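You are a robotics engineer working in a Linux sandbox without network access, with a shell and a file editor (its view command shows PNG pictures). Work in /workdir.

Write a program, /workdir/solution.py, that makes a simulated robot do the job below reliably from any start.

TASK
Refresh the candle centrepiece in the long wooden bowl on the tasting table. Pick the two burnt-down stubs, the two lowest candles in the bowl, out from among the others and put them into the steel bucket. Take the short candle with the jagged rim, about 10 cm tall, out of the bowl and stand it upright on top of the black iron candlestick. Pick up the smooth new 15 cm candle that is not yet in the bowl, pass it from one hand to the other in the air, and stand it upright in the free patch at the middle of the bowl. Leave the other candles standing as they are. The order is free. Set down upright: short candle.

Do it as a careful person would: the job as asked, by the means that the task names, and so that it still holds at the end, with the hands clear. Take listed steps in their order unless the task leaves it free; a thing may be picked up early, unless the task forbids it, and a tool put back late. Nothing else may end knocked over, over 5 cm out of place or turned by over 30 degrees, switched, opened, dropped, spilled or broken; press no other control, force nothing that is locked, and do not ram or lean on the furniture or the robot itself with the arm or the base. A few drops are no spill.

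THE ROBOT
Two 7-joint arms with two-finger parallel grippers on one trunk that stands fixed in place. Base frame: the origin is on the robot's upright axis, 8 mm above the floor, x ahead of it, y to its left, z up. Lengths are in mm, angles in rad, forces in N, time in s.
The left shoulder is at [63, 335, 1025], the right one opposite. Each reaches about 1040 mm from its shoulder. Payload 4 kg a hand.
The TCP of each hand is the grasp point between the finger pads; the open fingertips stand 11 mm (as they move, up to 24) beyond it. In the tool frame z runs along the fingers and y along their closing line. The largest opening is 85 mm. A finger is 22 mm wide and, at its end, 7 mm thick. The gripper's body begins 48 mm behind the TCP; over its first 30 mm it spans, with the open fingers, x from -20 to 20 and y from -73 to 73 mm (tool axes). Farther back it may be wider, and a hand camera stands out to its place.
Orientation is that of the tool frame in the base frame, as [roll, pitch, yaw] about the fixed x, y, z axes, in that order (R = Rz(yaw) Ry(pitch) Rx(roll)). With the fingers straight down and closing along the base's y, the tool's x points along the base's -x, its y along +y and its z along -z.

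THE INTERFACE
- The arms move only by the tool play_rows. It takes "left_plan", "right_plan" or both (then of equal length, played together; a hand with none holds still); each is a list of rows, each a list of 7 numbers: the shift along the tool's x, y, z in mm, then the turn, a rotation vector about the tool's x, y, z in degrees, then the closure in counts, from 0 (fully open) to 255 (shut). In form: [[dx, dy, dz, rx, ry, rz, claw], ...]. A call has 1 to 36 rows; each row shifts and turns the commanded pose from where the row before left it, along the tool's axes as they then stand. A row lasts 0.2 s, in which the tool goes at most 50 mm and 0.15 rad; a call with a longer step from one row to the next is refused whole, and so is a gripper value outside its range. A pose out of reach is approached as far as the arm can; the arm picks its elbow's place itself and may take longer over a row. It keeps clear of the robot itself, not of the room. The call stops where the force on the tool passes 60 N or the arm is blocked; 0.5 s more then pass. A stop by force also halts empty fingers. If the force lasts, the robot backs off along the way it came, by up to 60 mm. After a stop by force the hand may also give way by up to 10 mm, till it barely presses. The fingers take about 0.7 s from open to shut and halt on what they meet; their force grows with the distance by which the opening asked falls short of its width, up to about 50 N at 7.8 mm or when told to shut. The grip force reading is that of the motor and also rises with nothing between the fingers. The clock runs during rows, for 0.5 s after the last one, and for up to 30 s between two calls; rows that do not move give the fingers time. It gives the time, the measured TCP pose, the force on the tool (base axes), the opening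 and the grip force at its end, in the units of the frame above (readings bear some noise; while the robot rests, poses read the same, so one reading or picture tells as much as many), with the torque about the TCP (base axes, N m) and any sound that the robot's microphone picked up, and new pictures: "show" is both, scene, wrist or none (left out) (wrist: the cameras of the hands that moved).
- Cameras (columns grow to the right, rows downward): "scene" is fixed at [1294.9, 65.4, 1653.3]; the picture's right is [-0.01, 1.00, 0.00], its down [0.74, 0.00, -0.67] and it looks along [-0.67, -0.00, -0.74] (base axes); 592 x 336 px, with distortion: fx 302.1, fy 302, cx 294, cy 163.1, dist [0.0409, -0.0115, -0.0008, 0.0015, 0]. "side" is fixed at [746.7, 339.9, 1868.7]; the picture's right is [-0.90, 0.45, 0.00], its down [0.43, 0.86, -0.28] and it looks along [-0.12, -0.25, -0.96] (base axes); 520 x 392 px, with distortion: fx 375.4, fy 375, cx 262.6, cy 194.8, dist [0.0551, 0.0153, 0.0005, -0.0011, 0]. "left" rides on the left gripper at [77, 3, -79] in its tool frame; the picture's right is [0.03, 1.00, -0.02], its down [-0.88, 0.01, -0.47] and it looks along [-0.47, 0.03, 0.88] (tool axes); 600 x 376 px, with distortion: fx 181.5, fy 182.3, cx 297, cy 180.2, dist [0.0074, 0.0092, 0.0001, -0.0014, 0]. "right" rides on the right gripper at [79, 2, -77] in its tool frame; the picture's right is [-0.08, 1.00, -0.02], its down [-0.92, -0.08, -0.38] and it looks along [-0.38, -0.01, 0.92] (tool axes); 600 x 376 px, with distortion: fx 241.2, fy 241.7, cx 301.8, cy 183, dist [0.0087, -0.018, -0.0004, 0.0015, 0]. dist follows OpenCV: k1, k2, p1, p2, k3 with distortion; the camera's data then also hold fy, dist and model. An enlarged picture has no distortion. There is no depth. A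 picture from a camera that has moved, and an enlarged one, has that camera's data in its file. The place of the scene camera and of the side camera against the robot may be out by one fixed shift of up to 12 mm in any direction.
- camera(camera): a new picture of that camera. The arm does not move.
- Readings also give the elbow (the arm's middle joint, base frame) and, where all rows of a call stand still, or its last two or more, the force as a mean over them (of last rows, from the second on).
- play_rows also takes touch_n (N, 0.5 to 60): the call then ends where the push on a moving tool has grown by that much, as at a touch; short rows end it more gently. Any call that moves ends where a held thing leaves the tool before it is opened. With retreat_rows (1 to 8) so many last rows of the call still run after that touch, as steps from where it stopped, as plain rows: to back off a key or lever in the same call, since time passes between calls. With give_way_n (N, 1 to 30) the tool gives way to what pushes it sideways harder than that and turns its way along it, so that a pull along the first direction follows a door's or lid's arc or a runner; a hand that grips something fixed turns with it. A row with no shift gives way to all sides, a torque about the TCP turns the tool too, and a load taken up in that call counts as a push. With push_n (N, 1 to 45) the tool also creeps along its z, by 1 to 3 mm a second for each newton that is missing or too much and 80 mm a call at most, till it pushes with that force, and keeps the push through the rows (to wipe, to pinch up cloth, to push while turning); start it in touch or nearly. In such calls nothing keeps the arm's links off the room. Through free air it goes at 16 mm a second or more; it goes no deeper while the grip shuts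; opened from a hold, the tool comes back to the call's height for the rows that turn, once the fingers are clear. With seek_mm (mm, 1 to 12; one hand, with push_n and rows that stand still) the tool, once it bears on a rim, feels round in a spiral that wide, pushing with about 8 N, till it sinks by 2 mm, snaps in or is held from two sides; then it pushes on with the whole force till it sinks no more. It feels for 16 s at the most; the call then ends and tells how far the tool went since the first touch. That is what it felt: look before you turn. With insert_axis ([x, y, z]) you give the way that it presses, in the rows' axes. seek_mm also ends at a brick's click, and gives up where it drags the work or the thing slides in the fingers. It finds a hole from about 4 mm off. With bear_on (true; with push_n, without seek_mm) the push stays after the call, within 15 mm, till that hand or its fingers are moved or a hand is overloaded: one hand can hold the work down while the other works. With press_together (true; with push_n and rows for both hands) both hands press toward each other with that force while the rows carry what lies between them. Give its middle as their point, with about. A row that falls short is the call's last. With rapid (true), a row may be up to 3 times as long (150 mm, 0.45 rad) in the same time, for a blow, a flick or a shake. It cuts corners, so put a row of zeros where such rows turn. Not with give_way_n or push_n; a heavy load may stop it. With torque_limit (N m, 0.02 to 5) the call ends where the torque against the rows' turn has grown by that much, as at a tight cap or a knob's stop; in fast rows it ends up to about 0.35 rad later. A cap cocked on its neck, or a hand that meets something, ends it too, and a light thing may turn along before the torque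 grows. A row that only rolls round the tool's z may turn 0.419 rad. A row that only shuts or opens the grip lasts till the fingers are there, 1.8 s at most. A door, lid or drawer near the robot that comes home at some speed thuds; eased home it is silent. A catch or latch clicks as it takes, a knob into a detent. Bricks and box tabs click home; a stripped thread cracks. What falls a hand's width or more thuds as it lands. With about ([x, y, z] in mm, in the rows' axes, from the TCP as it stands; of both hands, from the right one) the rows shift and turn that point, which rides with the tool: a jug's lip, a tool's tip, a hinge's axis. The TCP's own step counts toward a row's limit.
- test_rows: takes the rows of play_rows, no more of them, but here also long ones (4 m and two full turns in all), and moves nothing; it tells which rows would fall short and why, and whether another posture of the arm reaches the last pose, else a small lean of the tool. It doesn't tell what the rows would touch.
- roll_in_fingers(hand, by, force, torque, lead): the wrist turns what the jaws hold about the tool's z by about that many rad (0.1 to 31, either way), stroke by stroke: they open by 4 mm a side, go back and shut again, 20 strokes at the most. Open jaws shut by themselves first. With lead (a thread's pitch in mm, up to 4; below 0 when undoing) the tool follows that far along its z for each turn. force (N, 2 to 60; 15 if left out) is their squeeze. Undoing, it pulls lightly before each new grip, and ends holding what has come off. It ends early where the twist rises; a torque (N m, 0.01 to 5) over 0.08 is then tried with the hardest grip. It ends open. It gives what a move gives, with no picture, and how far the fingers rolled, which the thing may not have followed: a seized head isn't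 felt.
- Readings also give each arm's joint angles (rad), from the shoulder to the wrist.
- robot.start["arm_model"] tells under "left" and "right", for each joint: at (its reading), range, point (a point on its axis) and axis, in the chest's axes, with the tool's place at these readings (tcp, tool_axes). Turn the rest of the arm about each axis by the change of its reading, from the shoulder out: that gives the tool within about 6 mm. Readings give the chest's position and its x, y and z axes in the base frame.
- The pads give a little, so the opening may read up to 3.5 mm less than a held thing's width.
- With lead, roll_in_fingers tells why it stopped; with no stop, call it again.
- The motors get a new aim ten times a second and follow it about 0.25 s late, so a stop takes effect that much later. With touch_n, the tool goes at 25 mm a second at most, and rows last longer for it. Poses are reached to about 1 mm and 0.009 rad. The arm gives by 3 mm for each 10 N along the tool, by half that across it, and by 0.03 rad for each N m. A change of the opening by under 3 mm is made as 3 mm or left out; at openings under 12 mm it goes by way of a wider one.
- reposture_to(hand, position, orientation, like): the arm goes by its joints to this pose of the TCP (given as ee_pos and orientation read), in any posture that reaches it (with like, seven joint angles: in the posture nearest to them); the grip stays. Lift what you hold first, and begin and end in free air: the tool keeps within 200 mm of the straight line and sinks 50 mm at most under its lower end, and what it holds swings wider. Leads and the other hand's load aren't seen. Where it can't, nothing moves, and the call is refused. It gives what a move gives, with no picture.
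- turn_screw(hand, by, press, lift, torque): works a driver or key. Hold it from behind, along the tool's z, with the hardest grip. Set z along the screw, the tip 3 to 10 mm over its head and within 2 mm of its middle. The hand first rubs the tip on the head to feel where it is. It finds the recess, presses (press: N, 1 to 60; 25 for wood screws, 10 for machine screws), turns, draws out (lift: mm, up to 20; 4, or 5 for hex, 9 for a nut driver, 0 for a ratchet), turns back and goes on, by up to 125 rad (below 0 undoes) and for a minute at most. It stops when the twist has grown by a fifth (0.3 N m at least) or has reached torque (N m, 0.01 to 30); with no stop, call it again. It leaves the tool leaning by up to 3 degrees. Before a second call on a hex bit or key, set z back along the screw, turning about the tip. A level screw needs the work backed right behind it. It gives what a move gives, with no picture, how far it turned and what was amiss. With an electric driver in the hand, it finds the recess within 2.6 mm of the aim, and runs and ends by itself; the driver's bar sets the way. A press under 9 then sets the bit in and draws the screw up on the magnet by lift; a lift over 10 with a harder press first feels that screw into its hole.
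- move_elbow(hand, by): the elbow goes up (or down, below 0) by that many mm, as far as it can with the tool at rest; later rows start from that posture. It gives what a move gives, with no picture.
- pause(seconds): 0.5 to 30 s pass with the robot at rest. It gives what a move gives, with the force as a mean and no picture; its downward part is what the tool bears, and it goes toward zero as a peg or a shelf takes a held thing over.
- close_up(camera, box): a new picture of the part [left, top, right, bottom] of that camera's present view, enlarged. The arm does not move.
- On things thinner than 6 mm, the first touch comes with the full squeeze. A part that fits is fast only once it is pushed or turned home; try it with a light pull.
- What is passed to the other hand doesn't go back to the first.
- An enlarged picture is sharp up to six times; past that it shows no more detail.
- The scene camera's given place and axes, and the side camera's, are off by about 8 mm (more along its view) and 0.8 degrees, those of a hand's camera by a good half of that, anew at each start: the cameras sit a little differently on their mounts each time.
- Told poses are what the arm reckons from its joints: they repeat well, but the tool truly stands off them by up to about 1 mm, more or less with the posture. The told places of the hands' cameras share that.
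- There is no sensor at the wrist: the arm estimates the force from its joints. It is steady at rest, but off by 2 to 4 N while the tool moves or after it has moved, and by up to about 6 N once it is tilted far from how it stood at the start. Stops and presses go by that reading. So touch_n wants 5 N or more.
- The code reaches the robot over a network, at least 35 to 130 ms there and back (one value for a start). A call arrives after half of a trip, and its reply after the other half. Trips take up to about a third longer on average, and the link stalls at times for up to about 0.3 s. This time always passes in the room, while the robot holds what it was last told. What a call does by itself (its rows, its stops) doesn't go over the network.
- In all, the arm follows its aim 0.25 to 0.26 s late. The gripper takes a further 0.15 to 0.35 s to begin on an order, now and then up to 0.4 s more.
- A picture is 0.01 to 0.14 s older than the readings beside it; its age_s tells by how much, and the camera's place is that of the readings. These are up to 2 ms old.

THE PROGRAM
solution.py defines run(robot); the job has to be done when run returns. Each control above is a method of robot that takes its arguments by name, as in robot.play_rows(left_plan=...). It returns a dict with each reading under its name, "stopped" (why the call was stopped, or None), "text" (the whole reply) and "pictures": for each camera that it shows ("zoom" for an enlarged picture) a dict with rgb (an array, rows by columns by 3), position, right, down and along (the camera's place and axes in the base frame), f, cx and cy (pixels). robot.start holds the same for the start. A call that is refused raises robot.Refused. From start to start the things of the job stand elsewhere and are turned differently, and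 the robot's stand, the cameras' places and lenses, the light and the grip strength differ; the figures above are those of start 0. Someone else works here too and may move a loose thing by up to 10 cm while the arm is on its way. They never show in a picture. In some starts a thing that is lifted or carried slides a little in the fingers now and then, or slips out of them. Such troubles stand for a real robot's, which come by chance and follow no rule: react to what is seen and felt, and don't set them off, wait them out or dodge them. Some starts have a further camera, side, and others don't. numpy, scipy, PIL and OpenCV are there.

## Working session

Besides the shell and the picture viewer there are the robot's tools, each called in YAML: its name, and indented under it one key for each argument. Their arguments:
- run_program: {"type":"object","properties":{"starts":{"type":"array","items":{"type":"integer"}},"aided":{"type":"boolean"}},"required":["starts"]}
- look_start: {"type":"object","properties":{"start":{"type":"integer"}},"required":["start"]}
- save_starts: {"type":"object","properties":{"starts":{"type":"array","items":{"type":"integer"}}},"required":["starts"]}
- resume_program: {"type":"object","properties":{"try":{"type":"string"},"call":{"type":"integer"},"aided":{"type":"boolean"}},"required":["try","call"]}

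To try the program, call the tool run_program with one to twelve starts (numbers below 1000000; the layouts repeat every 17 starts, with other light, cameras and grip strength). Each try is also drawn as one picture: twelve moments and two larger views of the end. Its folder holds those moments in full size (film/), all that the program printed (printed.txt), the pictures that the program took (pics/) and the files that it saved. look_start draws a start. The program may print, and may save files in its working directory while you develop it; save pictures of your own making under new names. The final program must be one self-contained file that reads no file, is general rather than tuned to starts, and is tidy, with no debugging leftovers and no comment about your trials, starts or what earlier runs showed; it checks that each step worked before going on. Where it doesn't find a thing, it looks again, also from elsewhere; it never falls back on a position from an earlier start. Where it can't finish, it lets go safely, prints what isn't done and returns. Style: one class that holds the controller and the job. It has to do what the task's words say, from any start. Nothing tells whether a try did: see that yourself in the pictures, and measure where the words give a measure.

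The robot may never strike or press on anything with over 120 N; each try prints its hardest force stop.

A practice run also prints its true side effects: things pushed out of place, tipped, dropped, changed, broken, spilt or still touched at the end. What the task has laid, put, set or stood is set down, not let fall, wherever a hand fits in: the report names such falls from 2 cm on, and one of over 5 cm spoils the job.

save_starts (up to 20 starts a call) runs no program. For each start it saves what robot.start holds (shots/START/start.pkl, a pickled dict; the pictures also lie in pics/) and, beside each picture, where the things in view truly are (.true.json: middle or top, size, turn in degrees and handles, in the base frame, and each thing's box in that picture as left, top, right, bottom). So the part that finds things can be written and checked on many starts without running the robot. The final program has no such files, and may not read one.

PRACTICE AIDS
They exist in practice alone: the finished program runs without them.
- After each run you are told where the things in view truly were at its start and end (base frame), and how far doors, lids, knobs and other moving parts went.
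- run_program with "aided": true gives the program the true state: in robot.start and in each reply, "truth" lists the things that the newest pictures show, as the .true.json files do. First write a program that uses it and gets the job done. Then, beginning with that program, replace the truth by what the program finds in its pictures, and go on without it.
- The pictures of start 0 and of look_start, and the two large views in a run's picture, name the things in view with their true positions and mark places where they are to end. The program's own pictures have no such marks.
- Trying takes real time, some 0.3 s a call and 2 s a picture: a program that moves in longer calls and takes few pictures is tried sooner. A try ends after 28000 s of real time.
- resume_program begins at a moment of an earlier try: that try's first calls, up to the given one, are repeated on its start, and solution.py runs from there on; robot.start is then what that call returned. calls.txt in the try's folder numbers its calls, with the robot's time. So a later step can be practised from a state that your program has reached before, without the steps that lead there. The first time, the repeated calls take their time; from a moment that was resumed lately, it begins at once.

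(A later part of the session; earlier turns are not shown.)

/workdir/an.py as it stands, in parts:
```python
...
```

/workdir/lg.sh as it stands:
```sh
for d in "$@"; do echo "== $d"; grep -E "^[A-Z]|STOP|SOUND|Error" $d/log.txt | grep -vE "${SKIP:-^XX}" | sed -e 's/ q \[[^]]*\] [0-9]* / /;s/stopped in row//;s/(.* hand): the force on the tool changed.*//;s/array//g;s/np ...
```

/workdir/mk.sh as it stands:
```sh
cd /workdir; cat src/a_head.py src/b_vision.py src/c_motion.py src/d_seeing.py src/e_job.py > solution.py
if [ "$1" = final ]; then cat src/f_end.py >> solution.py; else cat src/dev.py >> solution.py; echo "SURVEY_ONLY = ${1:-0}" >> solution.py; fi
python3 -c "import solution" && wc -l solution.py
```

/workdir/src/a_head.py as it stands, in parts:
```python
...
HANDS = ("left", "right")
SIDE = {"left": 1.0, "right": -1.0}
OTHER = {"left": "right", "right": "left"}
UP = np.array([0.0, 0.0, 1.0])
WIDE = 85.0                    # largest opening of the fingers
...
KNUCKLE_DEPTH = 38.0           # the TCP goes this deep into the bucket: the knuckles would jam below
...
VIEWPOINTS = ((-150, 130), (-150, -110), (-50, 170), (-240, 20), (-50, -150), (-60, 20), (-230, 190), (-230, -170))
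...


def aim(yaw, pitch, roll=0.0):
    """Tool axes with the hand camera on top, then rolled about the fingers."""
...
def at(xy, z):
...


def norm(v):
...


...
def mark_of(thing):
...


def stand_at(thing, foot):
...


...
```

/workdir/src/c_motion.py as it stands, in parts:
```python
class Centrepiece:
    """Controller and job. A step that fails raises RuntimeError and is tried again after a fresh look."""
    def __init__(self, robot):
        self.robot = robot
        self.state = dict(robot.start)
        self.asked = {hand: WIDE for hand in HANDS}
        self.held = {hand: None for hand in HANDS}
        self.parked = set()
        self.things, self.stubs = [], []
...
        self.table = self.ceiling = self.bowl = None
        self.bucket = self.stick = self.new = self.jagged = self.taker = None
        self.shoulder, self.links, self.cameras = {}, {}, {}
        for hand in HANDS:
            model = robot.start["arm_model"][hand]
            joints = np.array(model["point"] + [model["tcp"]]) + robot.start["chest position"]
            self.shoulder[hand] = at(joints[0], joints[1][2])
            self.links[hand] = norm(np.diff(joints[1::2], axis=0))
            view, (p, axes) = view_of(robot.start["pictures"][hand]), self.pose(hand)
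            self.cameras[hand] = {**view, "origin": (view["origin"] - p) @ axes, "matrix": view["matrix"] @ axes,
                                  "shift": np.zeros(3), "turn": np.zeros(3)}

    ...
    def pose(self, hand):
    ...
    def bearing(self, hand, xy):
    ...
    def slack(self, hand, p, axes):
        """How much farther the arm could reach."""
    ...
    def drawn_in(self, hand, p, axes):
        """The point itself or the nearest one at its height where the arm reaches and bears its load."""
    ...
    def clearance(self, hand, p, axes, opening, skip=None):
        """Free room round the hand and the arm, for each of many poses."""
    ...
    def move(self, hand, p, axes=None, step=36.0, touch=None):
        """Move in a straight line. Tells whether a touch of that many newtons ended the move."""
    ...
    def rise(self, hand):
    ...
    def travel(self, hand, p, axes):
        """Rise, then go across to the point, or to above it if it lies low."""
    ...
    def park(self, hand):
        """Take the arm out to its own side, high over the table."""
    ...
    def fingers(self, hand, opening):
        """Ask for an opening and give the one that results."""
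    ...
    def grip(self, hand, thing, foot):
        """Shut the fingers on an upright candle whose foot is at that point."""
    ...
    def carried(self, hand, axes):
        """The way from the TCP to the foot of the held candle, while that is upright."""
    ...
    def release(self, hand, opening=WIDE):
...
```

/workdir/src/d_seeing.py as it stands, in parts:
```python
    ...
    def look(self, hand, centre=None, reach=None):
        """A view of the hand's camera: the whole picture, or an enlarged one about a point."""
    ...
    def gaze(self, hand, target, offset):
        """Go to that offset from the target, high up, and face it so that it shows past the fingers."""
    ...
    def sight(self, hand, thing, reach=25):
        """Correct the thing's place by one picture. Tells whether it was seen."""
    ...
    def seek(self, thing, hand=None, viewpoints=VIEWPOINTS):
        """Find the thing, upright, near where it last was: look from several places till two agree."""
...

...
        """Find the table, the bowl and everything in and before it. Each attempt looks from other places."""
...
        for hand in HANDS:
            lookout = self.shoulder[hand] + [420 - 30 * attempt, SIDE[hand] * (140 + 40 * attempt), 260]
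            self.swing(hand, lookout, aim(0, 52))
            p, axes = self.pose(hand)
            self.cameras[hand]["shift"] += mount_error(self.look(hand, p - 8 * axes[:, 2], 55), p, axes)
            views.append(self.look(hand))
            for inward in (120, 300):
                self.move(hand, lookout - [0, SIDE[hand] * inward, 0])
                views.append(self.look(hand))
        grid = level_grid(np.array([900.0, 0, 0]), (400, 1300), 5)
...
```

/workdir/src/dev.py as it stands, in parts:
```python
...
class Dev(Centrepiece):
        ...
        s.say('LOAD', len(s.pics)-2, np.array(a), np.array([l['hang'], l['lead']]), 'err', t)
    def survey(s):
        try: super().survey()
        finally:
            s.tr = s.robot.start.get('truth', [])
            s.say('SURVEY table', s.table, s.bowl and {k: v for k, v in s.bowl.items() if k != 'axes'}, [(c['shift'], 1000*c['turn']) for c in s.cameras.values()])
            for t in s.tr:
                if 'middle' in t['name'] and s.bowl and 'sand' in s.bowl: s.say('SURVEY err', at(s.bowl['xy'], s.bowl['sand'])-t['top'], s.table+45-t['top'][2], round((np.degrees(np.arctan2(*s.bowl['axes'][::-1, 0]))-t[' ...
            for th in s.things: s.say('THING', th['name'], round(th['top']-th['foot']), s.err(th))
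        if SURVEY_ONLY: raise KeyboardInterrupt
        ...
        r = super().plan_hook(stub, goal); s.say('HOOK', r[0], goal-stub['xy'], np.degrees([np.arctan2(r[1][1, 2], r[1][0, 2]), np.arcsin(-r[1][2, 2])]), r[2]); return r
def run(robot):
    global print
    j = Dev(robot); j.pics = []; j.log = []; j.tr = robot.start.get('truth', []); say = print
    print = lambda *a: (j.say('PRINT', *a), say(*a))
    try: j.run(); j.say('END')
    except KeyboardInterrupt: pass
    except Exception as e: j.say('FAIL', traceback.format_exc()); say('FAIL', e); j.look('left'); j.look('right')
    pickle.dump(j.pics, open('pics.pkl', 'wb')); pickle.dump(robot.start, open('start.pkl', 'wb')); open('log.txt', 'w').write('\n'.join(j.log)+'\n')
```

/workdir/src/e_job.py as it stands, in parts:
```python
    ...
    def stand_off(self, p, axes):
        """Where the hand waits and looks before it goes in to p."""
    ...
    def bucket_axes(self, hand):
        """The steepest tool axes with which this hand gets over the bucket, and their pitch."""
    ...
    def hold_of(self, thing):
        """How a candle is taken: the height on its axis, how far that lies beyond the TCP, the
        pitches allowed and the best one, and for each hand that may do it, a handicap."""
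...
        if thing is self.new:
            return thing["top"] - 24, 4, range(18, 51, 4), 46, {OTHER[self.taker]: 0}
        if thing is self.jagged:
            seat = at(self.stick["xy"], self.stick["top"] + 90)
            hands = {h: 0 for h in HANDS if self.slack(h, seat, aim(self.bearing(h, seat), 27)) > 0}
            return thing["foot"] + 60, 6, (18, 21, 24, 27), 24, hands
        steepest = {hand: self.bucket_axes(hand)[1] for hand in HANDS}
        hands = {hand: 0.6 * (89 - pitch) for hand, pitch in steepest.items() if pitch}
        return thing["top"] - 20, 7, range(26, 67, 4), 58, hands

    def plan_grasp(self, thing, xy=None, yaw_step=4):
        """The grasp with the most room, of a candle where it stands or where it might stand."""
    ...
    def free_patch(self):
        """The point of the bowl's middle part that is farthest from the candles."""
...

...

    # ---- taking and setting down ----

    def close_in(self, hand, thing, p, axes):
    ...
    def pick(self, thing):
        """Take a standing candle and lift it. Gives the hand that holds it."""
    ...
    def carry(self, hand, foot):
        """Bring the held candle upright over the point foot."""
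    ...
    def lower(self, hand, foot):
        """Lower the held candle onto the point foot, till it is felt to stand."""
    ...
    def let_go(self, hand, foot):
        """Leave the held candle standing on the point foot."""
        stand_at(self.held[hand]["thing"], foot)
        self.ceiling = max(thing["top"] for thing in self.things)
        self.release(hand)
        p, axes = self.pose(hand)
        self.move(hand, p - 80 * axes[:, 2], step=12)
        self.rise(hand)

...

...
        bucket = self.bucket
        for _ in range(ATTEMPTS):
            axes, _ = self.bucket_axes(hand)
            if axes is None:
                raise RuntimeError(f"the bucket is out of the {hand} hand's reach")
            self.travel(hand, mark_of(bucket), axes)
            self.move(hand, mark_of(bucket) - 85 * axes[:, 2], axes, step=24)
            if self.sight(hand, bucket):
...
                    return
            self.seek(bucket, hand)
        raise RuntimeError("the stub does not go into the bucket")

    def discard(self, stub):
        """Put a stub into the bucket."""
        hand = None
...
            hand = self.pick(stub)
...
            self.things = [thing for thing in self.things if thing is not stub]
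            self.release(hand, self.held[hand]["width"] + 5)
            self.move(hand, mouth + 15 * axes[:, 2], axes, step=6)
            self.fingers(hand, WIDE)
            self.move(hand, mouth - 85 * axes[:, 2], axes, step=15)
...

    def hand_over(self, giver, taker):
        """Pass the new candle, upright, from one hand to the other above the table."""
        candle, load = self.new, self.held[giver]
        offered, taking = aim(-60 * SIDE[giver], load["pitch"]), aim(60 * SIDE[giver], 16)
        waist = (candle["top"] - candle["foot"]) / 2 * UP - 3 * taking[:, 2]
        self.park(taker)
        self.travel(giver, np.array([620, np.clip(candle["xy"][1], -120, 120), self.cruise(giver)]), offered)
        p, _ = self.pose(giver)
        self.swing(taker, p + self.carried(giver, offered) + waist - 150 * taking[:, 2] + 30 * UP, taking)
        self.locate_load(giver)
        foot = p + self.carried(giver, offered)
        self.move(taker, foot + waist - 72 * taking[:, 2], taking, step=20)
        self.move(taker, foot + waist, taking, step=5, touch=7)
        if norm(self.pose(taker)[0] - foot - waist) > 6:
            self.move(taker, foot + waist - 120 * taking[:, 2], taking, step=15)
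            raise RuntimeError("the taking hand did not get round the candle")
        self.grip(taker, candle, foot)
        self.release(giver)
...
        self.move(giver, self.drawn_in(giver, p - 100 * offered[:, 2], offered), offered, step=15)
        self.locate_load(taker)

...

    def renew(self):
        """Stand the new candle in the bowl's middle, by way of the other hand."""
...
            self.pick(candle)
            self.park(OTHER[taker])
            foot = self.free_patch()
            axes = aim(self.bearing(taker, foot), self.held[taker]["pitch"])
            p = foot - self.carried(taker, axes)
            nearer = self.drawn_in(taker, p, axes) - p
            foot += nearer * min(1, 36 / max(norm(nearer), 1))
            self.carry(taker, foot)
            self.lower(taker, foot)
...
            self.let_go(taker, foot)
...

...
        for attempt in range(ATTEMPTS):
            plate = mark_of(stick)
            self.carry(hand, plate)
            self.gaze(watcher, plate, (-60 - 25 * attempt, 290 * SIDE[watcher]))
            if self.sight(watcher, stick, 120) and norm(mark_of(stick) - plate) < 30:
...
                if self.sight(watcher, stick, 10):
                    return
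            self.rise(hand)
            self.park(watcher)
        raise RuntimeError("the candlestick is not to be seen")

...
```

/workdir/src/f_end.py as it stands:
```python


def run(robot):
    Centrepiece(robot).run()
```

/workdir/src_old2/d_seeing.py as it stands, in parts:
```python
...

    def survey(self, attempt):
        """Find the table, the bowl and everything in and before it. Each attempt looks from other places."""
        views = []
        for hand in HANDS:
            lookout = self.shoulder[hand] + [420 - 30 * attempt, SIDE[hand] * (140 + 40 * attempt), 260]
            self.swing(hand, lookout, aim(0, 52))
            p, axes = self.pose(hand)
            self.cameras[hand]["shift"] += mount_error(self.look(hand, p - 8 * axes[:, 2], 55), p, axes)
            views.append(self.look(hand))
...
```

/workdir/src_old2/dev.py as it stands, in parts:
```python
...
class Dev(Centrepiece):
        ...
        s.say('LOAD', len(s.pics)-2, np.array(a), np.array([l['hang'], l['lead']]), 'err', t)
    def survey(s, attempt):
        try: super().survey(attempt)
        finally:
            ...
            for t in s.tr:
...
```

View /workdir/v/a.png

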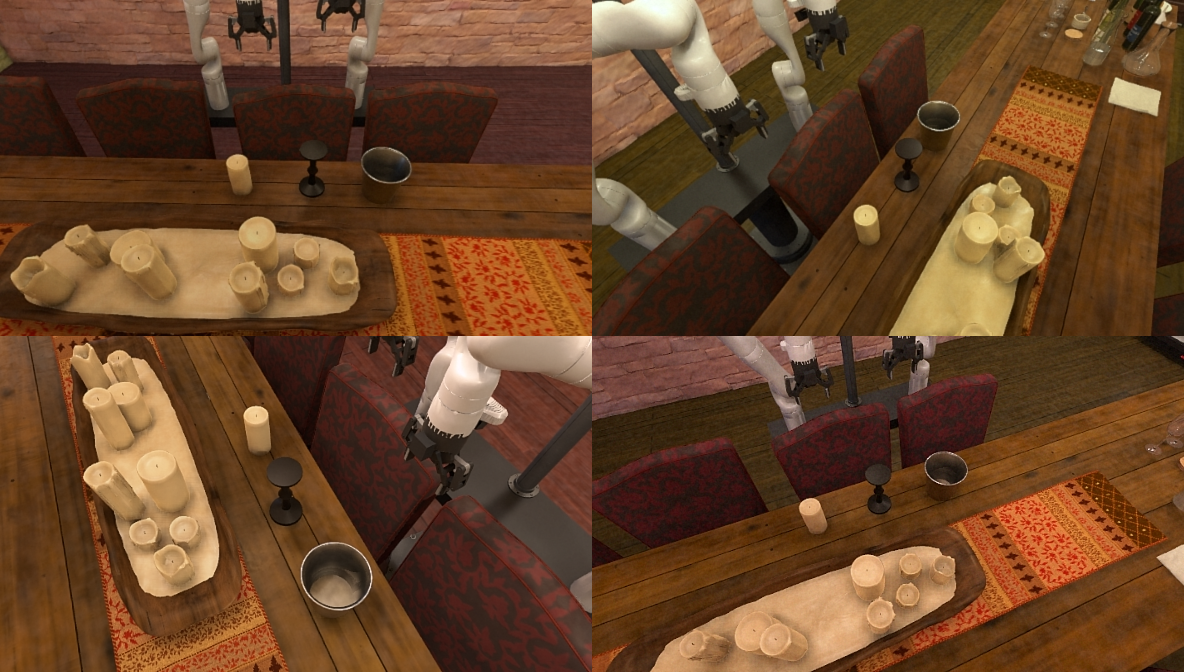

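```bash
cd /workdir && rm -rf src_old2 && cp -r src src_old2 && python3 - <<'EOF'
import re
p='src/e_job.py'; s=open(p).read()
def rep(a,b):
    global s
    assert s.count(a)==1,(a,s.count(a)); s=s.replace(a,b)

rep('''        if thing is self.new:
            return thing["top"] - 24''','''        if thing is self.new and self.passed:
            return (thing["top"] + thing["foot"]) / 2, 3, (16,), 16, {self.taker: 0}
        if thing is self.new:
            return thing["top"] - 24''')

rep('''    # ---- taking and setting down ----
''','''    def free_spot(self, hand):
        """The place, on the table's strip before the bowl or in the bowl's middle, where the hand
        has most room to leave its candle."""
        load, along = self.held[hand], self.bowl["axes"][:, 1]
        strip = [at(self.stick["xy"] + way * along, self.table) for way in range(-600, 601, 20)]
        spots = np.array(strip + [self.free_patch()])
        axes = np.array([aim(self.bearing(hand, spot), load["pitch"]) for spot in spots])
        p = spots + load["hang"] * UP
        room = np.minimum(self.clearance(hand, p, axes, WIDE, load["thing"]), 30 + self.slack(hand, p, axes))
        return spots[np.argmax(np.minimum(room, 30) - 0.02 * np.abs(p[:, 1] - self.shoulder[hand][1]))]

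    # ---- taking and setting down ----
''')

rep('''        stand_at(self.held[hand]["thing"], foot)
        self.release(hand)
        p, axes''','''        stand_at(self.held[hand]["thing"], foot)
        self.ceiling = max(thing["top"] for thing in self.things)
        self.release(hand)
        p, axes''')

i=s.index('    def discard(self, stub):')
s=s[:i]+'''    def enter_bucket(self, hand):
        """Bring the held stub as deep into the bucket as the hand fits."""
        bucket = self.bucket
        for _ in range(ATTEMPTS):
            axes, _ = self.bucket_axes(hand)
            if axes is None:
                raise RuntimeError(f"the bucket is out of the {hand} hand's reach")
            self.travel(hand, mark_of(bucket), axes)
            self.move(hand, mark_of(bucket) - 85 * axes[:, 2], axes, step=24)
            if self.sight(hand, bucket):
                self.move(hand, mark_of(bucket) - 75 * axes[:, 2], axes, step=12)
                self.move(hand, mark_of(bucket) + KNUCKLE_DEPTH * axes[:, 2], axes, step=5, touch=6)
                if self.pose(hand)[0][2] < bucket["top"] - 5:
                    return
            self.seek(bucket, hand)
        raise RuntimeError("the stub does not go into the bucket")

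    def discard(self, stub):
        """Put a stub into the bucket."""
        hand = None
        if not stub.get("placed"):
            hand = self.pick(stub)
            self.enter_bucket(hand)
            mouth, (_, axes) = mark_of(self.bucket), self.pose(hand)
            stub["placed"] = True
            self.things = [thing for thing in self.things if thing is not stub]
            self.release(hand, self.held[hand]["width"] + 5)
            self.move(hand, mouth + 15 * axes[:, 2], axes, step=6)
            self.fingers(hand, WIDE)
            self.move(hand, mouth - 85 * axes[:, 2], axes, step=15)
            self.look(hand, mouth - 60 * UP, 110)
        self.seek(self.bucket, hand)

'''+s[s.index('    def hand_over(self'):s.index('    def renew(self')].replace('''        self.grip(taker, candle, foot)
        self.release(giver)
''','''        self.grip(taker, candle, foot)
        self.release(giver)
        self.passed = True
''')+'''    def confirm(self, candle, foot, tolerance):
        """Check that the candle stands upright on the point foot."""
        self.seek(candle)
        if norm(candle["xy"] - foot[:2]) > tolerance:
            candle["placed"] = False
            raise RuntimeError(f"the {candle['name']} stands off its place")

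    def renew(self):
        """Stand the new candle in the bowl's middle, by way of the other hand."""
        candle, taker = self.new, self.taker
        if not self.passed:
            self.hand_over(self.pick(candle), taker)
        if not candle.get("placed"):
            self.pick(candle)
            self.park(OTHER[taker])
            foot = self.free_patch()
            axes = aim(self.bearing(taker, foot), self.held[taker]["pitch"])
            p = foot - self.carried(taker, axes)
            nearer = self.drawn_in(taker, p, axes) - p
            foot += nearer * min(1, 36 / max(norm(nearer), 1))
            self.carry(taker, foot)
            self.lower(taker, foot)
            candle["placed"] = True
            self.let_go(taker, foot)
        self.confirm(candle, self.free_patch(), 50)

    def seat_jagged(self, hand):
        """Lower the jagged candle onto the candlestick. It hides the plate, so the other hand watches."""
        stick, watcher = self.stick, OTHER[hand]
        for attempt in range(ATTEMPTS):
            plate = mark_of(stick)
            self.carry(hand, plate)
            self.gaze(watcher, plate, (-60 - 25 * attempt, 290 * SIDE[watcher]))
            if self.sight(watcher, stick, 120) and norm(mark_of(stick) - plate) < 30:
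                self.lower(hand, mark_of(stick))
                if self.sight(watcher, stick, 10):
                    return
            self.rise(hand)
            self.park(watcher)
        raise RuntimeError("the candlestick is not to be seen")

    def mount_jagged(self):
        """Stand the jagged candle on the candlestick."""
        candle = self.jagged
        if not candle.get("placed"):
            hand = self.pick(candle)
            self.seat_jagged(hand)
            candle["placed"] = True
            self.let_go(hand, mark_of(self.stick))
        self.confirm(candle, mark_of(self.stick), 15)

    def recover(self):
        """Free both hands from whatever they are close to, an empty one first."""
        for hand in sorted(set(HANDS) - self.parked, key=lambda hand: bool(self.held[hand])):
            if self.asked[hand] > 0:
                self.move(hand, self.stand_off(*self.pose(hand)), step=12)
            self.rise(hand)
            if not self.held[hand]:
                self.fingers(hand, WIDE)
                self.park(hand)

    def put_aside(self):
        """Stand whatever is still held on a free spot."""
        for hand in HANDS:
            if self.held[hand]:
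                foot = self.free_spot(hand)
                self.carry(hand, foot)
                self.lower(hand, foot)
                self.let_go(hand, foot)

    def persist(self, aim_of_step, step, *arguments):
        """Try a step several times. Tells whether it worked, and prints it if it didn't."""
        for attempt in range(RETRIES):
            try:
                if attempt:
                    self.recover()
                step(*arguments)
                return True
            except (RuntimeError, self.robot.Refused) as error:
                trouble = error
                print(f"Trouble while trying to {aim_of_step}: {error}.")
        print(f"NOT DONE: {aim_of_step} ({trouble}).")
        return False

    def run(self):
        if self.persist("find the candles, the bucket and the candlestick", self.survey):
            stubs = sorted(self.stubs, key=lambda stub: -self.plan_grasp(stub)["score"])
            steps = [("put the first stub into the bucket", self.discard, stubs[0]),
                     ("put the second stub into the bucket", self.discard, stubs[1]),
                     ("stand the new candle in the bowl's middle", self.renew),
                     ("stand the jagged candle on the candlestick", self.mount_jagged)]
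            for step in steps:
                if self.persist(*step):
                    print(f"Done: {step[0]}.")
                elif not (self.persist("free the hands", self.recover)
                          and self.persist("put the held candle aside", self.put_aside)):
                    print("NOT DONE: the rest of the job.")
                    return
        self.persist("take the hands clear", self.recover)
'''
open(p,'w').write(s)

p='src/c_motion.py'; s=open(p).read()
rep('''        self.things, self.stubs = [], []
''','''        self.things, self.stubs = [], []
        self.surveys, self.passed = 0, False
''')
open(p,'w').write(s)

p='src/d_seeing.py'; s=open(p).read()
rep('''    def survey(self, attempt):''','''    def survey(self):''')
rep('''        views = []
        for hand in HANDS:
            lookout''','''        views, attempt = [], self.surveys
        self.surveys += 1
        for hand in HANDS:
            lookout''')
open(p,'w').write(s)

p='src/a_head.py'; s=open(p).read()
rep('ATTEMPTS = 6\n','ATTEMPTS = 6                   # approaches to a thing within one try of a step\nRETRIES = 4                    # tries of a step\n')
open(p,'w').write(s)

p='src/dev.py'; s=open(p).read()
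rep("def survey(s, attempt):","def survey(s):"); rep("super().survey(attempt)","super().survey()")
open(p,'w').write(s)
open('src/f_end.py','w').write('\n\ndef run(robot):\n    Centrepiece(robot).run()\n')
EOF
sh mk.sh 0
```

```text
1105 solution.py
```

run_program:
  starts: [100,101,102,103,104,105,106,107,108,109,110,111]
  aided: true

```text
start 100: the program ran to its end; ended at 486 s after 251 calls; force stops 0; side effects: none; picture: runs/014_start100/film.png
truly, at the start (base frame, mm): candle stub middle [891.0, -76.0, 841.0], turned 142.0 degrees; steel spittoon middle [589.0, 231.0, 842.0], turned -179.0 degrees; candle stub middle [978.0, -121.0, 837.0], turned -100.0 degrees; short ragged candle middle [948.0, 16.0, 863.0], turned -172.0 degrees; iron candlestick middle [592.0, -34.0, 867.0], turned 172.0 degrees; new pillar candle middle [567.0, -297.0, 841.0], turned -169.0 degrees; dough bowl's middle top [910.0, -362.0, 811.0], turned 176.0 degrees
truly, at the end (base frame, mm): candle stub middle [581.0, 232.0, 800.0], turned 154.0 degrees; steel spittoon middle [589.0, 231.0, 842.0], turned -179.0 degrees; candle stub middle [567.0, 237.0, 852.0], turned -82.0 degrees; short ragged candle middle [589.0, -32.0, 1021.0], turned -173.0 degrees; iron candlestick middle [592.0, -34.0, 867.0], turned 172.0 degrees; new pillar candle middle [902.0, -350.0, 886.0], turned 121.0 degrees; dough bowl's middle top [910.0, -362.0, 811.0], turned 176.0 degrees
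Done: put the first stub into the bucket.
Done: put the second stub into the bucket.
Done: stand the new candle in the bowl's middle.
Done: stand the jagged candle on the candlestick.

start 101: the program ran to its end; ended at 548 s after 299 calls; force stops 0; side effects: none; picture: runs/014_start101/film.png
truly, at the start (base frame, mm): candle stub middle [924.0, -175.0, 837.0], turned -162.0 degrees; steel spittoon middle [659.0, 112.0, 838.0], turned -179.0 degrees; candle stub middle [1003.0, -228.0, 833.0], turned -111.0 degrees; short ragged candle middle [982.0, -88.0, 859.0], turned 123.0 degrees; iron candlestick middle [614.0, -150.0, 863.0], turned -178.0 degrees; new pillar candle middle [604.0, -409.0, 837.0], turned -177.0 degrees; dough bowl's middle top [944.0, -473.0, 807.0], turned 177.0 degrees
truly, at the end (base frame, mm): candle stub middle [660.0, 116.0, 796.0], turned -127.0 degrees; steel spittoon middle [658.0, 112.0, 838.0], turned -179.0 degrees; candle stub middle [634.0, 97.0, 847.0], turned -87.0 degrees; short ragged candle middle [614.0, -148.0, 1017.0], turned 110.0 degrees; iron candlestick middle [614.0, -150.0, 863.0], turned -178.0 degrees; new pillar candle middle [937.0, -462.0, 882.0], turned 108.0 degrees; dough bowl's middle top [944.0, -474.0, 807.0], turned 177.0 degrees
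Done: put the first stub into the bucket.
Done: put the second stub into the bucket.
Done: stand the new candle in the bowl's middle.
Done: stand the jagged candle on the candlestick.

start 102: the program ran to its end; ended at 438 s after 247 calls; force stops 0; side effects: none; picture: runs/014_start102/film.png
truly, at the start (base frame, mm): candle stub middle [895.0, 85.0, 827.0], turned 178.0 degrees; steel spittoon middle [615.0, 355.0, 828.0], turned 163.0 degrees; candle stub middle [972.0, 42.0, 823.0], turned 167.0 degrees; short ragged candle middle [971.0, 183.0, 849.0], turned 51.0 degrees; iron candlestick middle [595.0, 112.0, 853.0], turned 174.0 degrees; new pillar candle middle [600.0, -148.0, 827.0], turned 171.0 degrees; dough bowl's middle top [932.0, -197.0, 797.0], turned 178.0 degrees
truly, at the end (base frame, mm): candle stub middle [597.0, 356.0, 786.0], turned -168.0 degrees; steel spittoon middle [614.0, 355.0, 828.0], turned 163.0 degrees; candle stub middle [588.0, 359.0, 838.0], turned -177.0 degrees; short ragged candle middle [594.0, 112.0, 1007.0], turned 34.0 degrees; iron candlestick middle [595.0, 112.0, 853.0], turned 174.0 degrees; new pillar candle middle [923.0, -188.0, 872.0], turned 97.0 degrees; dough bowl's middle top [932.0, -197.0, 797.0], turned 178.0 degrees
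Done: put the first stub into the bucket.
Done: put the second stub into the bucket.
Done: stand the new candle in the bowl's middle.
Done: stand the jagged candle on the candlestick.

start 103: the program ran to its end; ended at 599 s after 318 calls; force stops 0; side effects: none; picture: runs/014_start103/film.png
truly, at the start (base frame, mm): candle stub middle [907.0, -14.0, 844.0], turned 178.0 degrees; steel spittoon middle [623.0, 274.0, 845.0], turned -165.0 degrees; candle stub middle [1007.0, -63.0, 840.0], turned -141.0 degrees; short ragged candle middle [946.0, 79.0, 866.0], turned 71.0 degrees; iron candlestick middle [614.0, -16.0, 870.0], turned 179.0 degrees; new pillar candle middle [628.0, -276.0, 843.0], turned -179.0 degrees; dough bowl's middle top [971.0, -308.0, 813.0], turned -179.0 degrees
truly, at the end (base frame, mm): candle stub middle [608.0, 279.0, 802.0], turned 165.0 degrees; steel spittoon middle [623.0, 274.0, 845.0], turned -165.0 degrees; candle stub middle [600.0, 278.0, 857.0], turned -89.0 degrees; short ragged candle middle [615.0, -14.0, 1024.0], turned 68.0 degrees; iron candlestick middle [614.0, -16.0, 870.0], turned 179.0 degrees; new pillar candle middle [957.0, -298.0, 889.0], turned 110.0 degrees; dough bowl's middle top [971.0, -308.0, 813.0], turned -179.0 degrees
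Done: put the first stub into the bucket.
Trouble while trying to put the second stub into the bucket: the stub slipped out of the left hand.
Done: put the second stub into the bucket.
Done: stand the new candle in the bowl's middle.
Trouble while trying to stand the jagged candle on the candlestick: the jagged candle slipped out of the left hand.
Trouble while trying to stand the jagged candle on the candlestick: the right arm fell short of its aim.
Done: stand the jagged candle on the candlestick.

start 104: the program ran to its end; ended at 252 s after 196 calls; force stops 0; side effects: none; picture: runs/014_start104/film.png
truly, at the start (base frame, mm): candle stub middle [900.0, 175.0, 833.0], turned 135.0 degrees; steel spittoon middle [591.0, 385.0, 834.0], turned -177.0 degrees; candle stub middle [987.0, 112.0, 829.0], turned 120.0 degrees; short ragged candle middle [940.0, 260.0, 855.0], turned 134.0 degrees; iron candlestick middle [608.0, 148.0, 859.0], turned -171.0 degrees; new pillar candle middle [629.0, -109.0, 833.0], turned -155.0 degrees; dough bowl's middle top [978.0, -127.0, 803.0], turned -174.0 degrees
truly, at the end (base frame, mm): candle stub middle [900.0, 175.0, 833.0], turned 135.0 degrees; steel spittoon middle [591.0, 385.0, 834.0], turned -177.0 degrees; candle stub middle [987.0, 112.0, 829.0], turned 120.0 degrees; short ragged candle middle [940.0, 260.0, 855.0], turned 134.0 degrees; iron candlestick middle [608.0, 148.0, 859.0], turned -171.0 degrees; new pillar candle middle [629.0, -109.0, 833.0], turned -155.0 degrees; dough bowl's middle top [978.0, -127.0, 803.0], turned -174.0 degrees
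Trouble while trying to find the candles, the bucket and the candlestick: two stubs and a jagged candle are not to be seen in the bowl.
Trouble while trying to find the candles, the bucket and the candlestick: two stubs and a jagged candle are not to be seen in the bowl.
Trouble while trying to find the candles, the bucket and the candlestick: two stubs and a jagged candle are not to be seen in the bowl.
Trouble while trying to find the candles, the bucket and the candlestick: two stubs and a jagged candle are not to be seen in the bowl.
NOT DONE: find the candles, the bucket and the candlestick (two stubs and a jagged candle are not to be seen in the bowl).

start 105: the program ran to its end; ended at 1614 s after 922 calls; force stops 0; side effects: none; picture: runs/014_start105/film.png
truly, at the start (base frame, mm): candle stub middle [918.0, 3.0, 829.0], turned -163.0 degrees; steel spittoon middle [600.0, 250.0, 830.0], turned -163.0 degrees; candle stub middle [1013.0, -59.0, 825.0], turned 165.0 degrees; short ragged candle middle [968.0, 90.0, 852.0], turned 95.0 degrees; iron candlestick middle [611.0, -2.0, 856.0], turned 171.0 degrees; new pillar candle middle [645.0, -263.0, 829.0], turned -177.0 degrees; dough bowl's middle top [968.0, -297.0, 799.0], turned -178.0 degrees
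truly, at the end (base frame, mm): candle stub middle [579.0, 255.0, 788.0], turned 176.0 degrees; steel spittoon middle [596.0, 251.0, 830.0], turned -163.0 degrees; candle stub middle [934.0, -15.0, 833.0], turned -109.0 degrees; short ragged candle middle [607.0, -3.0, 1009.0], turned 76.0 degrees; iron candlestick middle [611.0, -2.0, 856.0], turned 171.0 degrees; new pillar candle middle [947.0, -288.0, 875.0], turned 112.0 degrees; dough bowl's middle top [969.0, -298.0, 799.0], turned -178.0 degrees
Done: put the first stub into the bucket.
Trouble while trying to put the second stub into the bucket: the stub could not be taken.
Trouble while trying to put the second stub into the bucket: the stub could not be taken.
Trouble while trying to put the second stub into the bucket: the stub could not be taken.
Trouble while trying to put the second stub into the bucket: the stub could not be taken.
NOT DONE: put the second stub into the bucket (the stub could not be taken).
Done: stand the new candle in the bowl's middle.
Done: stand the jagged candle on the candlestick.

start 106: the program ran to its end; ended at 468 s after 254 calls; force stops 0; side effects: none; picture: runs/014_start106/film.png
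truly, at the start (base frame, mm): candle stub middle [887.0, 19.0, 841.0], turned 151.0 degrees; steel spittoon middle [636.0, 283.0, 842.0], turned 160.0 degrees; candle stub middle [982.0, -57.0, 837.0], turned 133.0 degrees; short ragged candle middle [939.0, 91.0, 863.0], turned 117.0 degrees; iron candlestick middle [591.0, 38.0, 867.0], turned 168.0 degrees; new pillar candle middle [592.0, -230.0, 841.0], turned 161.0 degrees; dough bowl's middle top [924.0, -285.0, 811.0], turned 178.0 degrees
truly, at the end (base frame, mm): candle stub middle [620.0, 282.0, 800.0], turned 125.0 degrees; steel spittoon middle [636.0, 284.0, 842.0], turned 160.0 degrees; candle stub middle [615.0, 292.0, 852.0], turned 122.0 degrees; short ragged candle middle [590.0, 38.0, 1021.0], turned 121.0 degrees; iron candlestick middle [591.0, 38.0, 867.0], turned 168.0 degrees; new pillar candle middle [912.0, -275.0, 886.0], turned 90.0 degrees; dough bowl's middle top [924.0, -285.0, 811.0], turned 178.0 degrees
Done: put the first stub into the bucket.
Done: put the second stub into the bucket.
Done: stand the new candle in the bowl's middle.
Done: stand the jagged candle on the candlestick.

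start 107: the program ran to its end; ended at 237 s after 196 calls; force stops 0; side effects: none; picture: runs/014_start107/film.png
truly, at the start (base frame, mm): candle stub middle [909.0, 120.0, 834.0], turned 164.0 degrees; steel spittoon middle [615.0, 384.0, 835.0], turned 171.0 degrees; candle stub middle [1007.0, 55.0, 830.0], turned 175.0 degrees; short ragged candle middle [973.0, 191.0, 856.0], turned 144.0 degrees; iron candlestick middle [617.0, 113.0, 860.0], turned 180.0 degrees; new pillar candle middle [614.0, -140.0, 833.0], turned 174.0 degrees; dough bowl's middle top [950.0, -190.0, 803.0], turned 179.0 degrees
truly, at the end (base frame, mm): candle stub middle [909.0, 120.0, 834.0], turned 164.0 degrees; steel spittoon middle [615.0, 384.0, 835.0], turned 171.0 degrees; candle stub middle [1007.0, 55.0, 830.0], turned 175.0 degrees; short ragged candle middle [973.0, 191.0, 856.0], turned 144.0 degrees; iron candlestick middle [617.0, 113.0, 860.0], turned 180.0 degrees; new pillar candle middle [614.0, -140.0, 833.0], turned 174.0 degrees; dough bowl's middle top [950.0, -190.0, 803.0], turned 179.0 degrees
Trouble while trying to find the candles, the bucket and the candlestick: two stubs and a jagged candle are not to be seen in the bowl.
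Trouble while trying to find the candles, the bucket and the candlestick: two stubs and a jagged candle are not to be seen in the bowl.
Trouble while trying to find the candles, the bucket and the candlestick: two stubs and a jagged candle are not to be seen in the bowl.
Trouble while trying to find the candles, the bucket and the candlestick: two stubs and a jagged candle are not to be seen in the bowl.
NOT DONE: find the candles, the bucket and the candlestick (two stubs and a jagged candle are not to be seen in the bowl).

start 108: the program ran to its end; ended at 470 s after 251 calls; force stops 0; side effects: none; picture: runs/014_start108/film.png
truly, at the start (base frame, mm): candle stub middle [874.0, -74.0, 838.0], turned 97.0 degrees; steel spittoon middle [596.0, 210.0, 839.0], turned 175.0 degrees; candle stub middle [976.0, -134.0, 834.0], turned -169.0 degrees; short ragged candle middle [936.0, 13.0, 861.0], turned 175.0 degrees; iron candlestick middle [578.0, -43.0, 864.0], turned -174.0 degrees; new pillar candle middle [558.0, -297.0, 838.0], turned 161.0 degrees; dough bowl's middle top [898.0, -374.0, 808.0], turned 175.0 degrees
truly, at the end (base frame, mm): candle stub middle [590.0, 209.0, 797.0], turned 92.0 degrees; steel spittoon middle [596.0, 210.0, 839.0], turned 175.0 degrees; candle stub middle [582.0, 219.0, 849.0], turned -165.0 degrees; short ragged candle middle [572.0, -44.0, 1018.0], turned 176.0 degrees; iron candlestick middle [578.0, -43.0, 864.0], turned -174.0 degrees; new pillar candle middle [886.0, -362.0, 883.0], turned 93.0 degrees; dough bowl's middle top [898.0, -374.0, 808.0], turned 175.0 degrees
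Done: put the first stub into the bucket.
Done: put the second stub into the bucket.
Done: stand the new candle in the bowl's middle.
Done: stand the jagged candle on the candlestick.

start 109: the program ran to its end; ended at 559 s after 304 calls; force stops 0; side effects: spittoon was pushed out of place; spittoon was dropped, not set down; picture: runs/014_start109/film.png
truly, at the start (base frame, mm): candle stub middle [884.0, 51.0, 845.0], turned -163.0 degrees; steel spittoon middle [602.0, 316.0, 846.0], turned 163.0 degrees; candle stub middle [990.0, 17.0, 841.0], turned 132.0 degrees; short ragged candle middle [928.0, 144.0, 867.0], turned 152.0 degrees; iron candlestick middle [587.0, 76.0, 871.0], turned -161.0 degrees; new pillar candle middle [599.0, -192.0, 844.0], turned 166.0 degrees; dough bowl's middle top [930.0, -236.0, 814.0], turned 180.0 degrees
truly, at the end (base frame, mm): candle stub middle [570.0, 372.0, 803.0], turned -147.0 degrees; steel spittoon middle [584.0, 374.0, 846.0], turned -175.0 degrees; candle stub middle [591.0, 409.0, 868.0], turned 0.0 degrees; short ragged candle middle [585.0, 79.0, 1025.0], turned 138.0 degrees; iron candlestick middle [587.0, 76.0, 871.0], turned -161.0 degrees; new pillar candle middle [919.0, -225.0, 890.0], turned 95.0 degrees; dough bowl's middle top [931.0, -236.0, 815.0], turned 180.0 degrees
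Done: put the first stub into the bucket.
Done: put the second stub into the bucket.
Done: stand the new candle in the bowl's middle.
Done: stand the jagged candle on the candlestick.

start 110: the program ran to its end; ended at 468 s after 265 calls; force stops 0; side effects: none; picture: runs/014_start110/film.png
truly, at the start (base frame, mm): candle stub middle [893.0, 334.0, 833.0], turned -159.0 degrees; steel spittoon middle [588.0, 568.0, 834.0], turned 176.0 degrees; candle stub middle [1004.0, 282.0, 829.0], turned -124.0 degrees; short ragged candle middle [937.0, 427.0, 855.0], turned 138.0 degrees; iron candlestick middle [604.0, 326.0, 860.0], turned -172.0 degrees; new pillar candle middle [617.0, 67.0, 833.0], turned 164.0 degrees; dough bowl's middle top [966.0, 46.0, 803.0], turned -176.0 degrees
truly, at the end (base frame, mm): candle stub middle [580.0, 570.0, 792.0], turned -149.0 degrees; steel spittoon middle [588.0, 568.0, 834.0], turned 176.0 degrees; candle stub middle [564.0, 558.0, 845.0], turned -90.0 degrees; short ragged candle middle [603.0, 327.0, 1013.0], turned 140.0 degrees; iron candlestick middle [604.0, 326.0, 860.0], turned -172.0 degrees; new pillar candle middle [928.0, 63.0, 878.0], turned -131.0 degrees; dough bowl's middle top [966.0, 46.0, 803.0], turned -176.0 degrees
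Done: put the first stub into the bucket.
Done: put the second stub into the bucket.
Trouble while trying to stand the new candle in the bowl's middle: the new candle slipped out of the right hand.
Done: stand the new candle in the bowl's middle.
Done: stand the jagged candle on the candlestick.

start 111: the program ran to its end; ended at 445 s after 246 calls; force stops 0; side effects: none; picture: runs/014_start111/film.png
truly, at the start (base frame, mm): candle stub middle [912.0, -302.0, 836.0], turned 108.0 degrees; steel spittoon middle [650.0, 11.0, 837.0], turned -169.0 degrees; candle stub middle [1002.0, -351.0, 832.0], turned -140.0 degrees; short ragged candle middle [965.0, -219.0, 858.0], turned 144.0 degrees; iron candlestick middle [631.0, -268.0, 862.0], turned -179.0 degrees; new pillar candle middle [589.0, -525.0, 836.0], turned 172.0 degrees; dough bowl's middle top [926.0, -596.0, 806.0], turned 175.0 degrees
truly, at the end (base frame, mm): candle stub middle [649.0, 8.0, 795.0], turned 135.0 degrees; steel spittoon middle [650.0, 11.0, 837.0], turned -170.0 degrees; candle stub middle [636.0, 8.0, 847.0], turned -74.0 degrees; short ragged candle middle [630.0, -267.0, 1016.0], turned 163.0 degrees; iron candlestick middle [631.0, -268.0, 862.0], turned -179.0 degrees; new pillar candle middle [915.0, -586.0, 881.0], turned 95.0 degrees; dough bowl's middle top [926.0, -596.0, 806.0], turned 175.0 degrees
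Done: put the first stub into the bucket.
Done: put the second stub into the bucket.
Done: stand the new candle in the bowl's middle.
Done: stand the jagged candle on the candlestick.
```

```bash
cd /workdir && for s in 104 107; do grep -E "^(THING|SURVEY)" runs/014_start$s/log.txt | sed 's/array//g;s/np.float64//g;s/  */ /g' | cut -c1-260 | head -24; done
```

```text
SURVEY table 760.0 {'xy': ([ 984. , -168.3]), 'half': ([125.8, 466.4]), 'sand': (802.0)} [(([-4.5, -1.2, 2.4]), ([ 3.8, -5.5, 2. ])), (([-0.8, 4.7, 2. ]), ([3.8, 4.1, 3.9]))]
SURVEY err [ 6. -41.3 -1. ] 2.0 -0.3 patch [-9.1 9.4 -1. ]
THING stub 63 [900.5 175. 849.7] err [0.5 0. 1.7] tilt 0
THING stub 85 [942.6 258.2 871.8] err [42.6 83.2 23.8] tilt 0
THING jagged candle 147 [1093.6 -512.3 915.4] err [ 153.6 -772.3 42.4] tilt 0
THING tall candle 127 [ 993.4 -312.5 919.3]
THING tall candle 142 [ 986.3 -458.6 934.1]
THING tall candle 163 [926.7 18. 955.3]
THING tall candle 185 [1055. 21.8 976.6]
THING tall candle 187 [1042.8 -239.9 979.2]
SURVEY table 760.0 {'xy': ([ 983.4, -167.5]), 'half': ([125.2, 465.9]), 'sand': (804.0)} [(([-4.1, -1.2, 2.4]), ([ 6.1, -7.1, 0.5])), (([-0.4, 4.3, 2. ]), ([5.4, 4.3, 4. ]))]
SURVEY err [ 5.4 -40.5 1. ] 2.0 -0.3 patch [-9.7 10.3 1. ]
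THING stub 61 [900.4 175.5 850.1] err [0.4 0.5 2.1] tilt 0
THING stub 82 [942.7 259.6 871.4] err [42.7 84.6 23.4] tilt 0
THING jagged candle 146 [1094. -510.5 915.6] err [ 154. -770.5 42.6] tilt 0
THING tall candle 126 [ 993.4 -311.4 919.8]
THING tall candle 141 [ 986.3 -457.4 934.8]
THING tall candle 162 [926.7 18.7 955.9]
THING tall candle 183 [1055.2 22.8 976.8]
THING tall candle 186 [1042.5 -238.8 980.3]
SURVEY table 760.0 {'xy': ([ 984.5, -166.7]), 'half': ([125.4, 466.7]), 'sand': (802.0)} [(([-4.3, -1. , 1.6]), ([ 7.1, -6.5, 0.8])), (([-0.6, 4.1, 1.8]), ([4.7, 4.3, 4. ]))]
SURVEY err [ 6.5 -39.7 -1. ] 2.0 -0.3 patch [-8.4 9.1 -1. ]
THING stub 63 [900.1 175.8 850. ] err [0.1 0.8 2. ] tilt 0
THING stub 131 [1091.9 -509.8 918.4] err [ 104.9 -621.8 78.4] tilt 0
SURVEY table 760.0 {'xy': ([ 967.2, -235.2]), 'half': ([128. , 471.8]), 'sand': (780.0)} [(([ 0.4, 1.2, -0.6]), ([ 4.7, -2.1, 2.8])), (([1.4, 1.2, 3.9]), ([-0. , 3.9, 5.4]))]
SURVEY err [ 17.2 -45.2 -23. ] 2.0 -1.1 patch [ 9.4 15.1 -23. ]
THING stub 74 [1010.2 52.4 838.6] err [ 3.2 -2.6 -2.4] tilt 0
THING stub 86 [910.5 119.3 851.1] err [ 1.5 -0.7 2.1] tilt 0
THING jagged candle 127 [976.3 188.9 872.7] err [ 3.3 -2.1 -1.3] tilt 0
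THING tall candle 147 [1015.1 -588. 916.7]
THING tall candle 151 [ 941.8 -376.8 920.7]
THING tall candle 166 [ 915.7 -520.7 935.6]
THING tall candle 187 [919.1 -40.2 956.7]
THING tall candle 208 [1046.9 -53.2 977.9]
THING tall candle 211 [1000.2 -311.1 981.3]
SURVEY table 758.0 {'xy': ([ 970. , -235.7]), 'half': ([128. , 473.8]), 'sand': (778.0)} [(([ 0.6, 1.2, -0.4]), ([ 5. , -2.5, 2.8])), (([2.1, 1.2, 3.7]), ([-1.1, 1.8, 6.1]))]
SURVEY err [ 20. -45.7 -25. ] 0.0 -0.4 patch [ 11.5 14.5 -25. ]
THING stub 78 [1009.5 52.5 841.1] err [ 2.5 -2.5 0.1] tilt 0
THING stub 88 [910.6 119.3 850.9] err [ 1.6 -0.7 1.9] tilt 0
THING jagged candle 129 [976.5 188.8 872.9] err [ 3.5 -2.2 -1.1] tilt 0
THING tall candle 150 [1014.2 -587.9 917.7]
THING tall candle 153 [ 941.4 -377.1 921.4]
THING tall candle 169 [ 915.1 -520.8 936.7]
THING tall candle 189 [919.2 -40.5 956.8]
THING tall candle 210 [1047.1 -53.4 977.8]
THING tall candle 213 [1000. -311.5 981.4]
SURVEY table 762.0 {'xy': ([ 966.9, -233.9]), 'half': ([125.3, 472.3]), 'sand': (782.0)} [(([ 0.8, 1. , -0.8]), ([ 5. , -4.1, 3.2])), (([1.9, 1.2, 3.7]), ([1.2, 3.6, 6. ]))]
SURVEY err [ 16.9 -43.9 -21. ] 4.0 -0.4 patch [ 8.4 14.3 -21. ]
```

```bash
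cd /workdir && python3 an.py runs/014_start{100,101,102,103,106,108,109,110,111} | grep -v "PRINT Done"
```

```text
== runs/014_start100 hooks 1 plans ['stub 21.0 L 46.0', 'stub -12.3 R 26.0', 'stub 25.2 L 46.0', 'new 99.7 L 46.0', 'jagged 45.6 R 24.0'] touch stops 2 things 12
   LOAD 59 [124.9 3.9] [124.6 3.7] err [([ 0.3,-0.1,-4.6])]
   LOAD 61 [75.3 2.8] [74.7 2.9] err [([-0.3,0.6,-5.4])]
   END
== runs/014_start101 hooks 4 plans ['stub 22.0 R 58.0', 'stub -4.8 R 30.0', 'stub 1.9 R 30.0', 'stub 5.4 R 34.0', 'stub 5.5 R 34.0', 'stub 19.9 R 58.0', 'new 81.6 L 46.0', 'jagged 43.6 R 24.0'] touch stops 2 things 12
   LOAD 71 [126.9 2.4] [125.3 2.2] err [([-0.4,0.1,-5.9])]
   LOAD 73 [73. 3.3] [73.6 3.3] err [([ 0.5,0.5,-5.4])]
   END
== runs/014_start102 hooks 1 plans ['stub 32.4 L 58.0', 'stub -0.7 L 34.0', 'stub 29.9 L 58.0', 'new 97.1 L 46.0', 'jagged 39.6 L 27.0'] touch stops 3 things 12
   LOAD 59 [123.4 1.7] [130. -0.1] err [([-0.6,2.1,-6.9])]
   LOAD 61 [72.7 2.8] [72.3 3. ] err [([ 0.2,1.5,-7.5])]
   END
== runs/014_start103 hooks 2 plans ['stub 17.9 L 38.0', 'stub -29.1 R 26.0', 'stub 8.6 L 34.0', 'stub 9.5 L 38.0', 'stub 24.4 L 46.0', 'new 92.9 L 46.0', 'jagged 36.8 L 27.0', 'jagged 39.2 R 24.0'] touch stops 2 things 12
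   play l 276.9 [915.7,-16.7,910.4] o 6.8 F [1.8,1.4,-0.6] STOP stopped in row 7 (left hand): the held thing left the tool; the commanded pose is now the measured one 
   PRINT Trouble while trying to put the second stub into the bucket: the stub slipped out of the left hand.
   LOAD 68 [127.1 2.1] [127.9 2.2] err [([-0.4,0.7,-3. ])]
   LOAD 70 [73.8 2.9] [74. 3.2] err [([ 0.3,0. ,-4. ])]
   play l 494.0 [940.7,72.4,933.3] o 9.6 F [1.9,-0.2,-1.1] STOP stopped in row 6 (left hand): the held thing left the tool; the commanded pose is now the measured one 
   PRINT Trouble while trying to stand the jagged candle on the candlestick: the jagged candle slipped out of the left hand.
   SIGHT 85 candlestick 10 [612.5 -9.8 969.5] err [-1.5 6.2 -2.5] tilt 0
   SEEK 86 0 FAILED the right arm fell short of its aim [ 612.5 -9.8 1040.9]
   PRINT Trouble while trying to stand the jagged candle on the candlestick: the right arm fell short of its aim.
   END
== runs/014_start106 hooks 1 plans ['stub 22.6 L 46.0', 'stub -14.2 L 26.0', 'stub 13.9 L 38.0', 'new 101.3 L 46.0', 'jagged 42.9 R 24.0'] touch stops 3 things 12
   LOAD 59 [125.9 2.5] [125.8 2.3] err [([-0.3,-0.2,-2.8])]
   LOAD 61 [75.3 2.1] [75. 3.3] err [([ 0. ,0. ,-3.7])]
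   END
== runs/014_start108 hooks 1 plans ['stub 21.7 L 50.0', 'stub -6.9 R 26.0', 'stub 18.2 L 46.0', 'new 90.1 L 46.0', 'jagged 42.1 R 24.0'] touch stops 2 things 11
   LOAD 59 [126.5 2.3] [125.2 2.5] err [([ 0.4,-0.1,-4.8])]
   LOAD 61 [75. 3.] [75.2 3.1] err [([ 0.3,0.3,-4.1])]
   END
== runs/014_start109 hooks 4 plans ['stub 17.4 L 58.0', 'stub -3.5 L 34.0', 'stub -5.3 L 34.0', 'stub -9.4 L 30.0', 'stub -0.0 L 38.0', 'stub 15.7 L 38.0', 'new 102.3 L 46.0', 'jagged 36.8 L 27.0'] touch stops 5 things 12
   LOAD 71 [124.4 2.7] [129.9 0.4] err [([ 0.7,-0.8,-5.5])]
   LOAD 73 [73.2 4.4] [73. 4.3] err [([-0.4,-0.3,-6. ])]
   END
== runs/014_start110 hooks 1 plans ['stub 22.3 L 58.0', 'stub -7.6 L 34.0', 'stub 16.6 L 46.0', 'new 117.3 R 46.0', 'new 116.8 R 46.0', 'jagged 39.5 L 27.0'] touch stops 2 things 12
   play r 287.8 [614.4,66.1,942.9] o 23.0 F [0.3,-1.2,1.7] STOP stopped in row 6 (right hand): the held thing left the tool; the commanded pose is now the measured one 
   PRINT Trouble while trying to stand the new candle in the bowl's middle: the new candle slipped out of the right hand.
   LOAD 64 [125. 2.2] [128.2 -0.7] err [([-0.3,-1.8,-6.1])]
   LOAD 66 [74.1 3. ] [73.7 4.2] err [([ 0.5,-0.7,-6.3])]
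   END
== runs/014_start111 hooks 1 plans ['stub 17.3 R 58.0', 'stub -5.1 R 38.0', 'stub 17.4 R 54.0', 'new 35.0 L 22.0', 'jagged 39.1 R 27.0'] touch stops 2 things 12
   LOAD 59 [124.7 4.5] [124.7 4.5] err [([ 5.2,-8. ,-13.9])]
   LOAD 61 [73. 5.9] [73. 5.9] err [([ -0.5,-1. ,-14.6])]
   END
```

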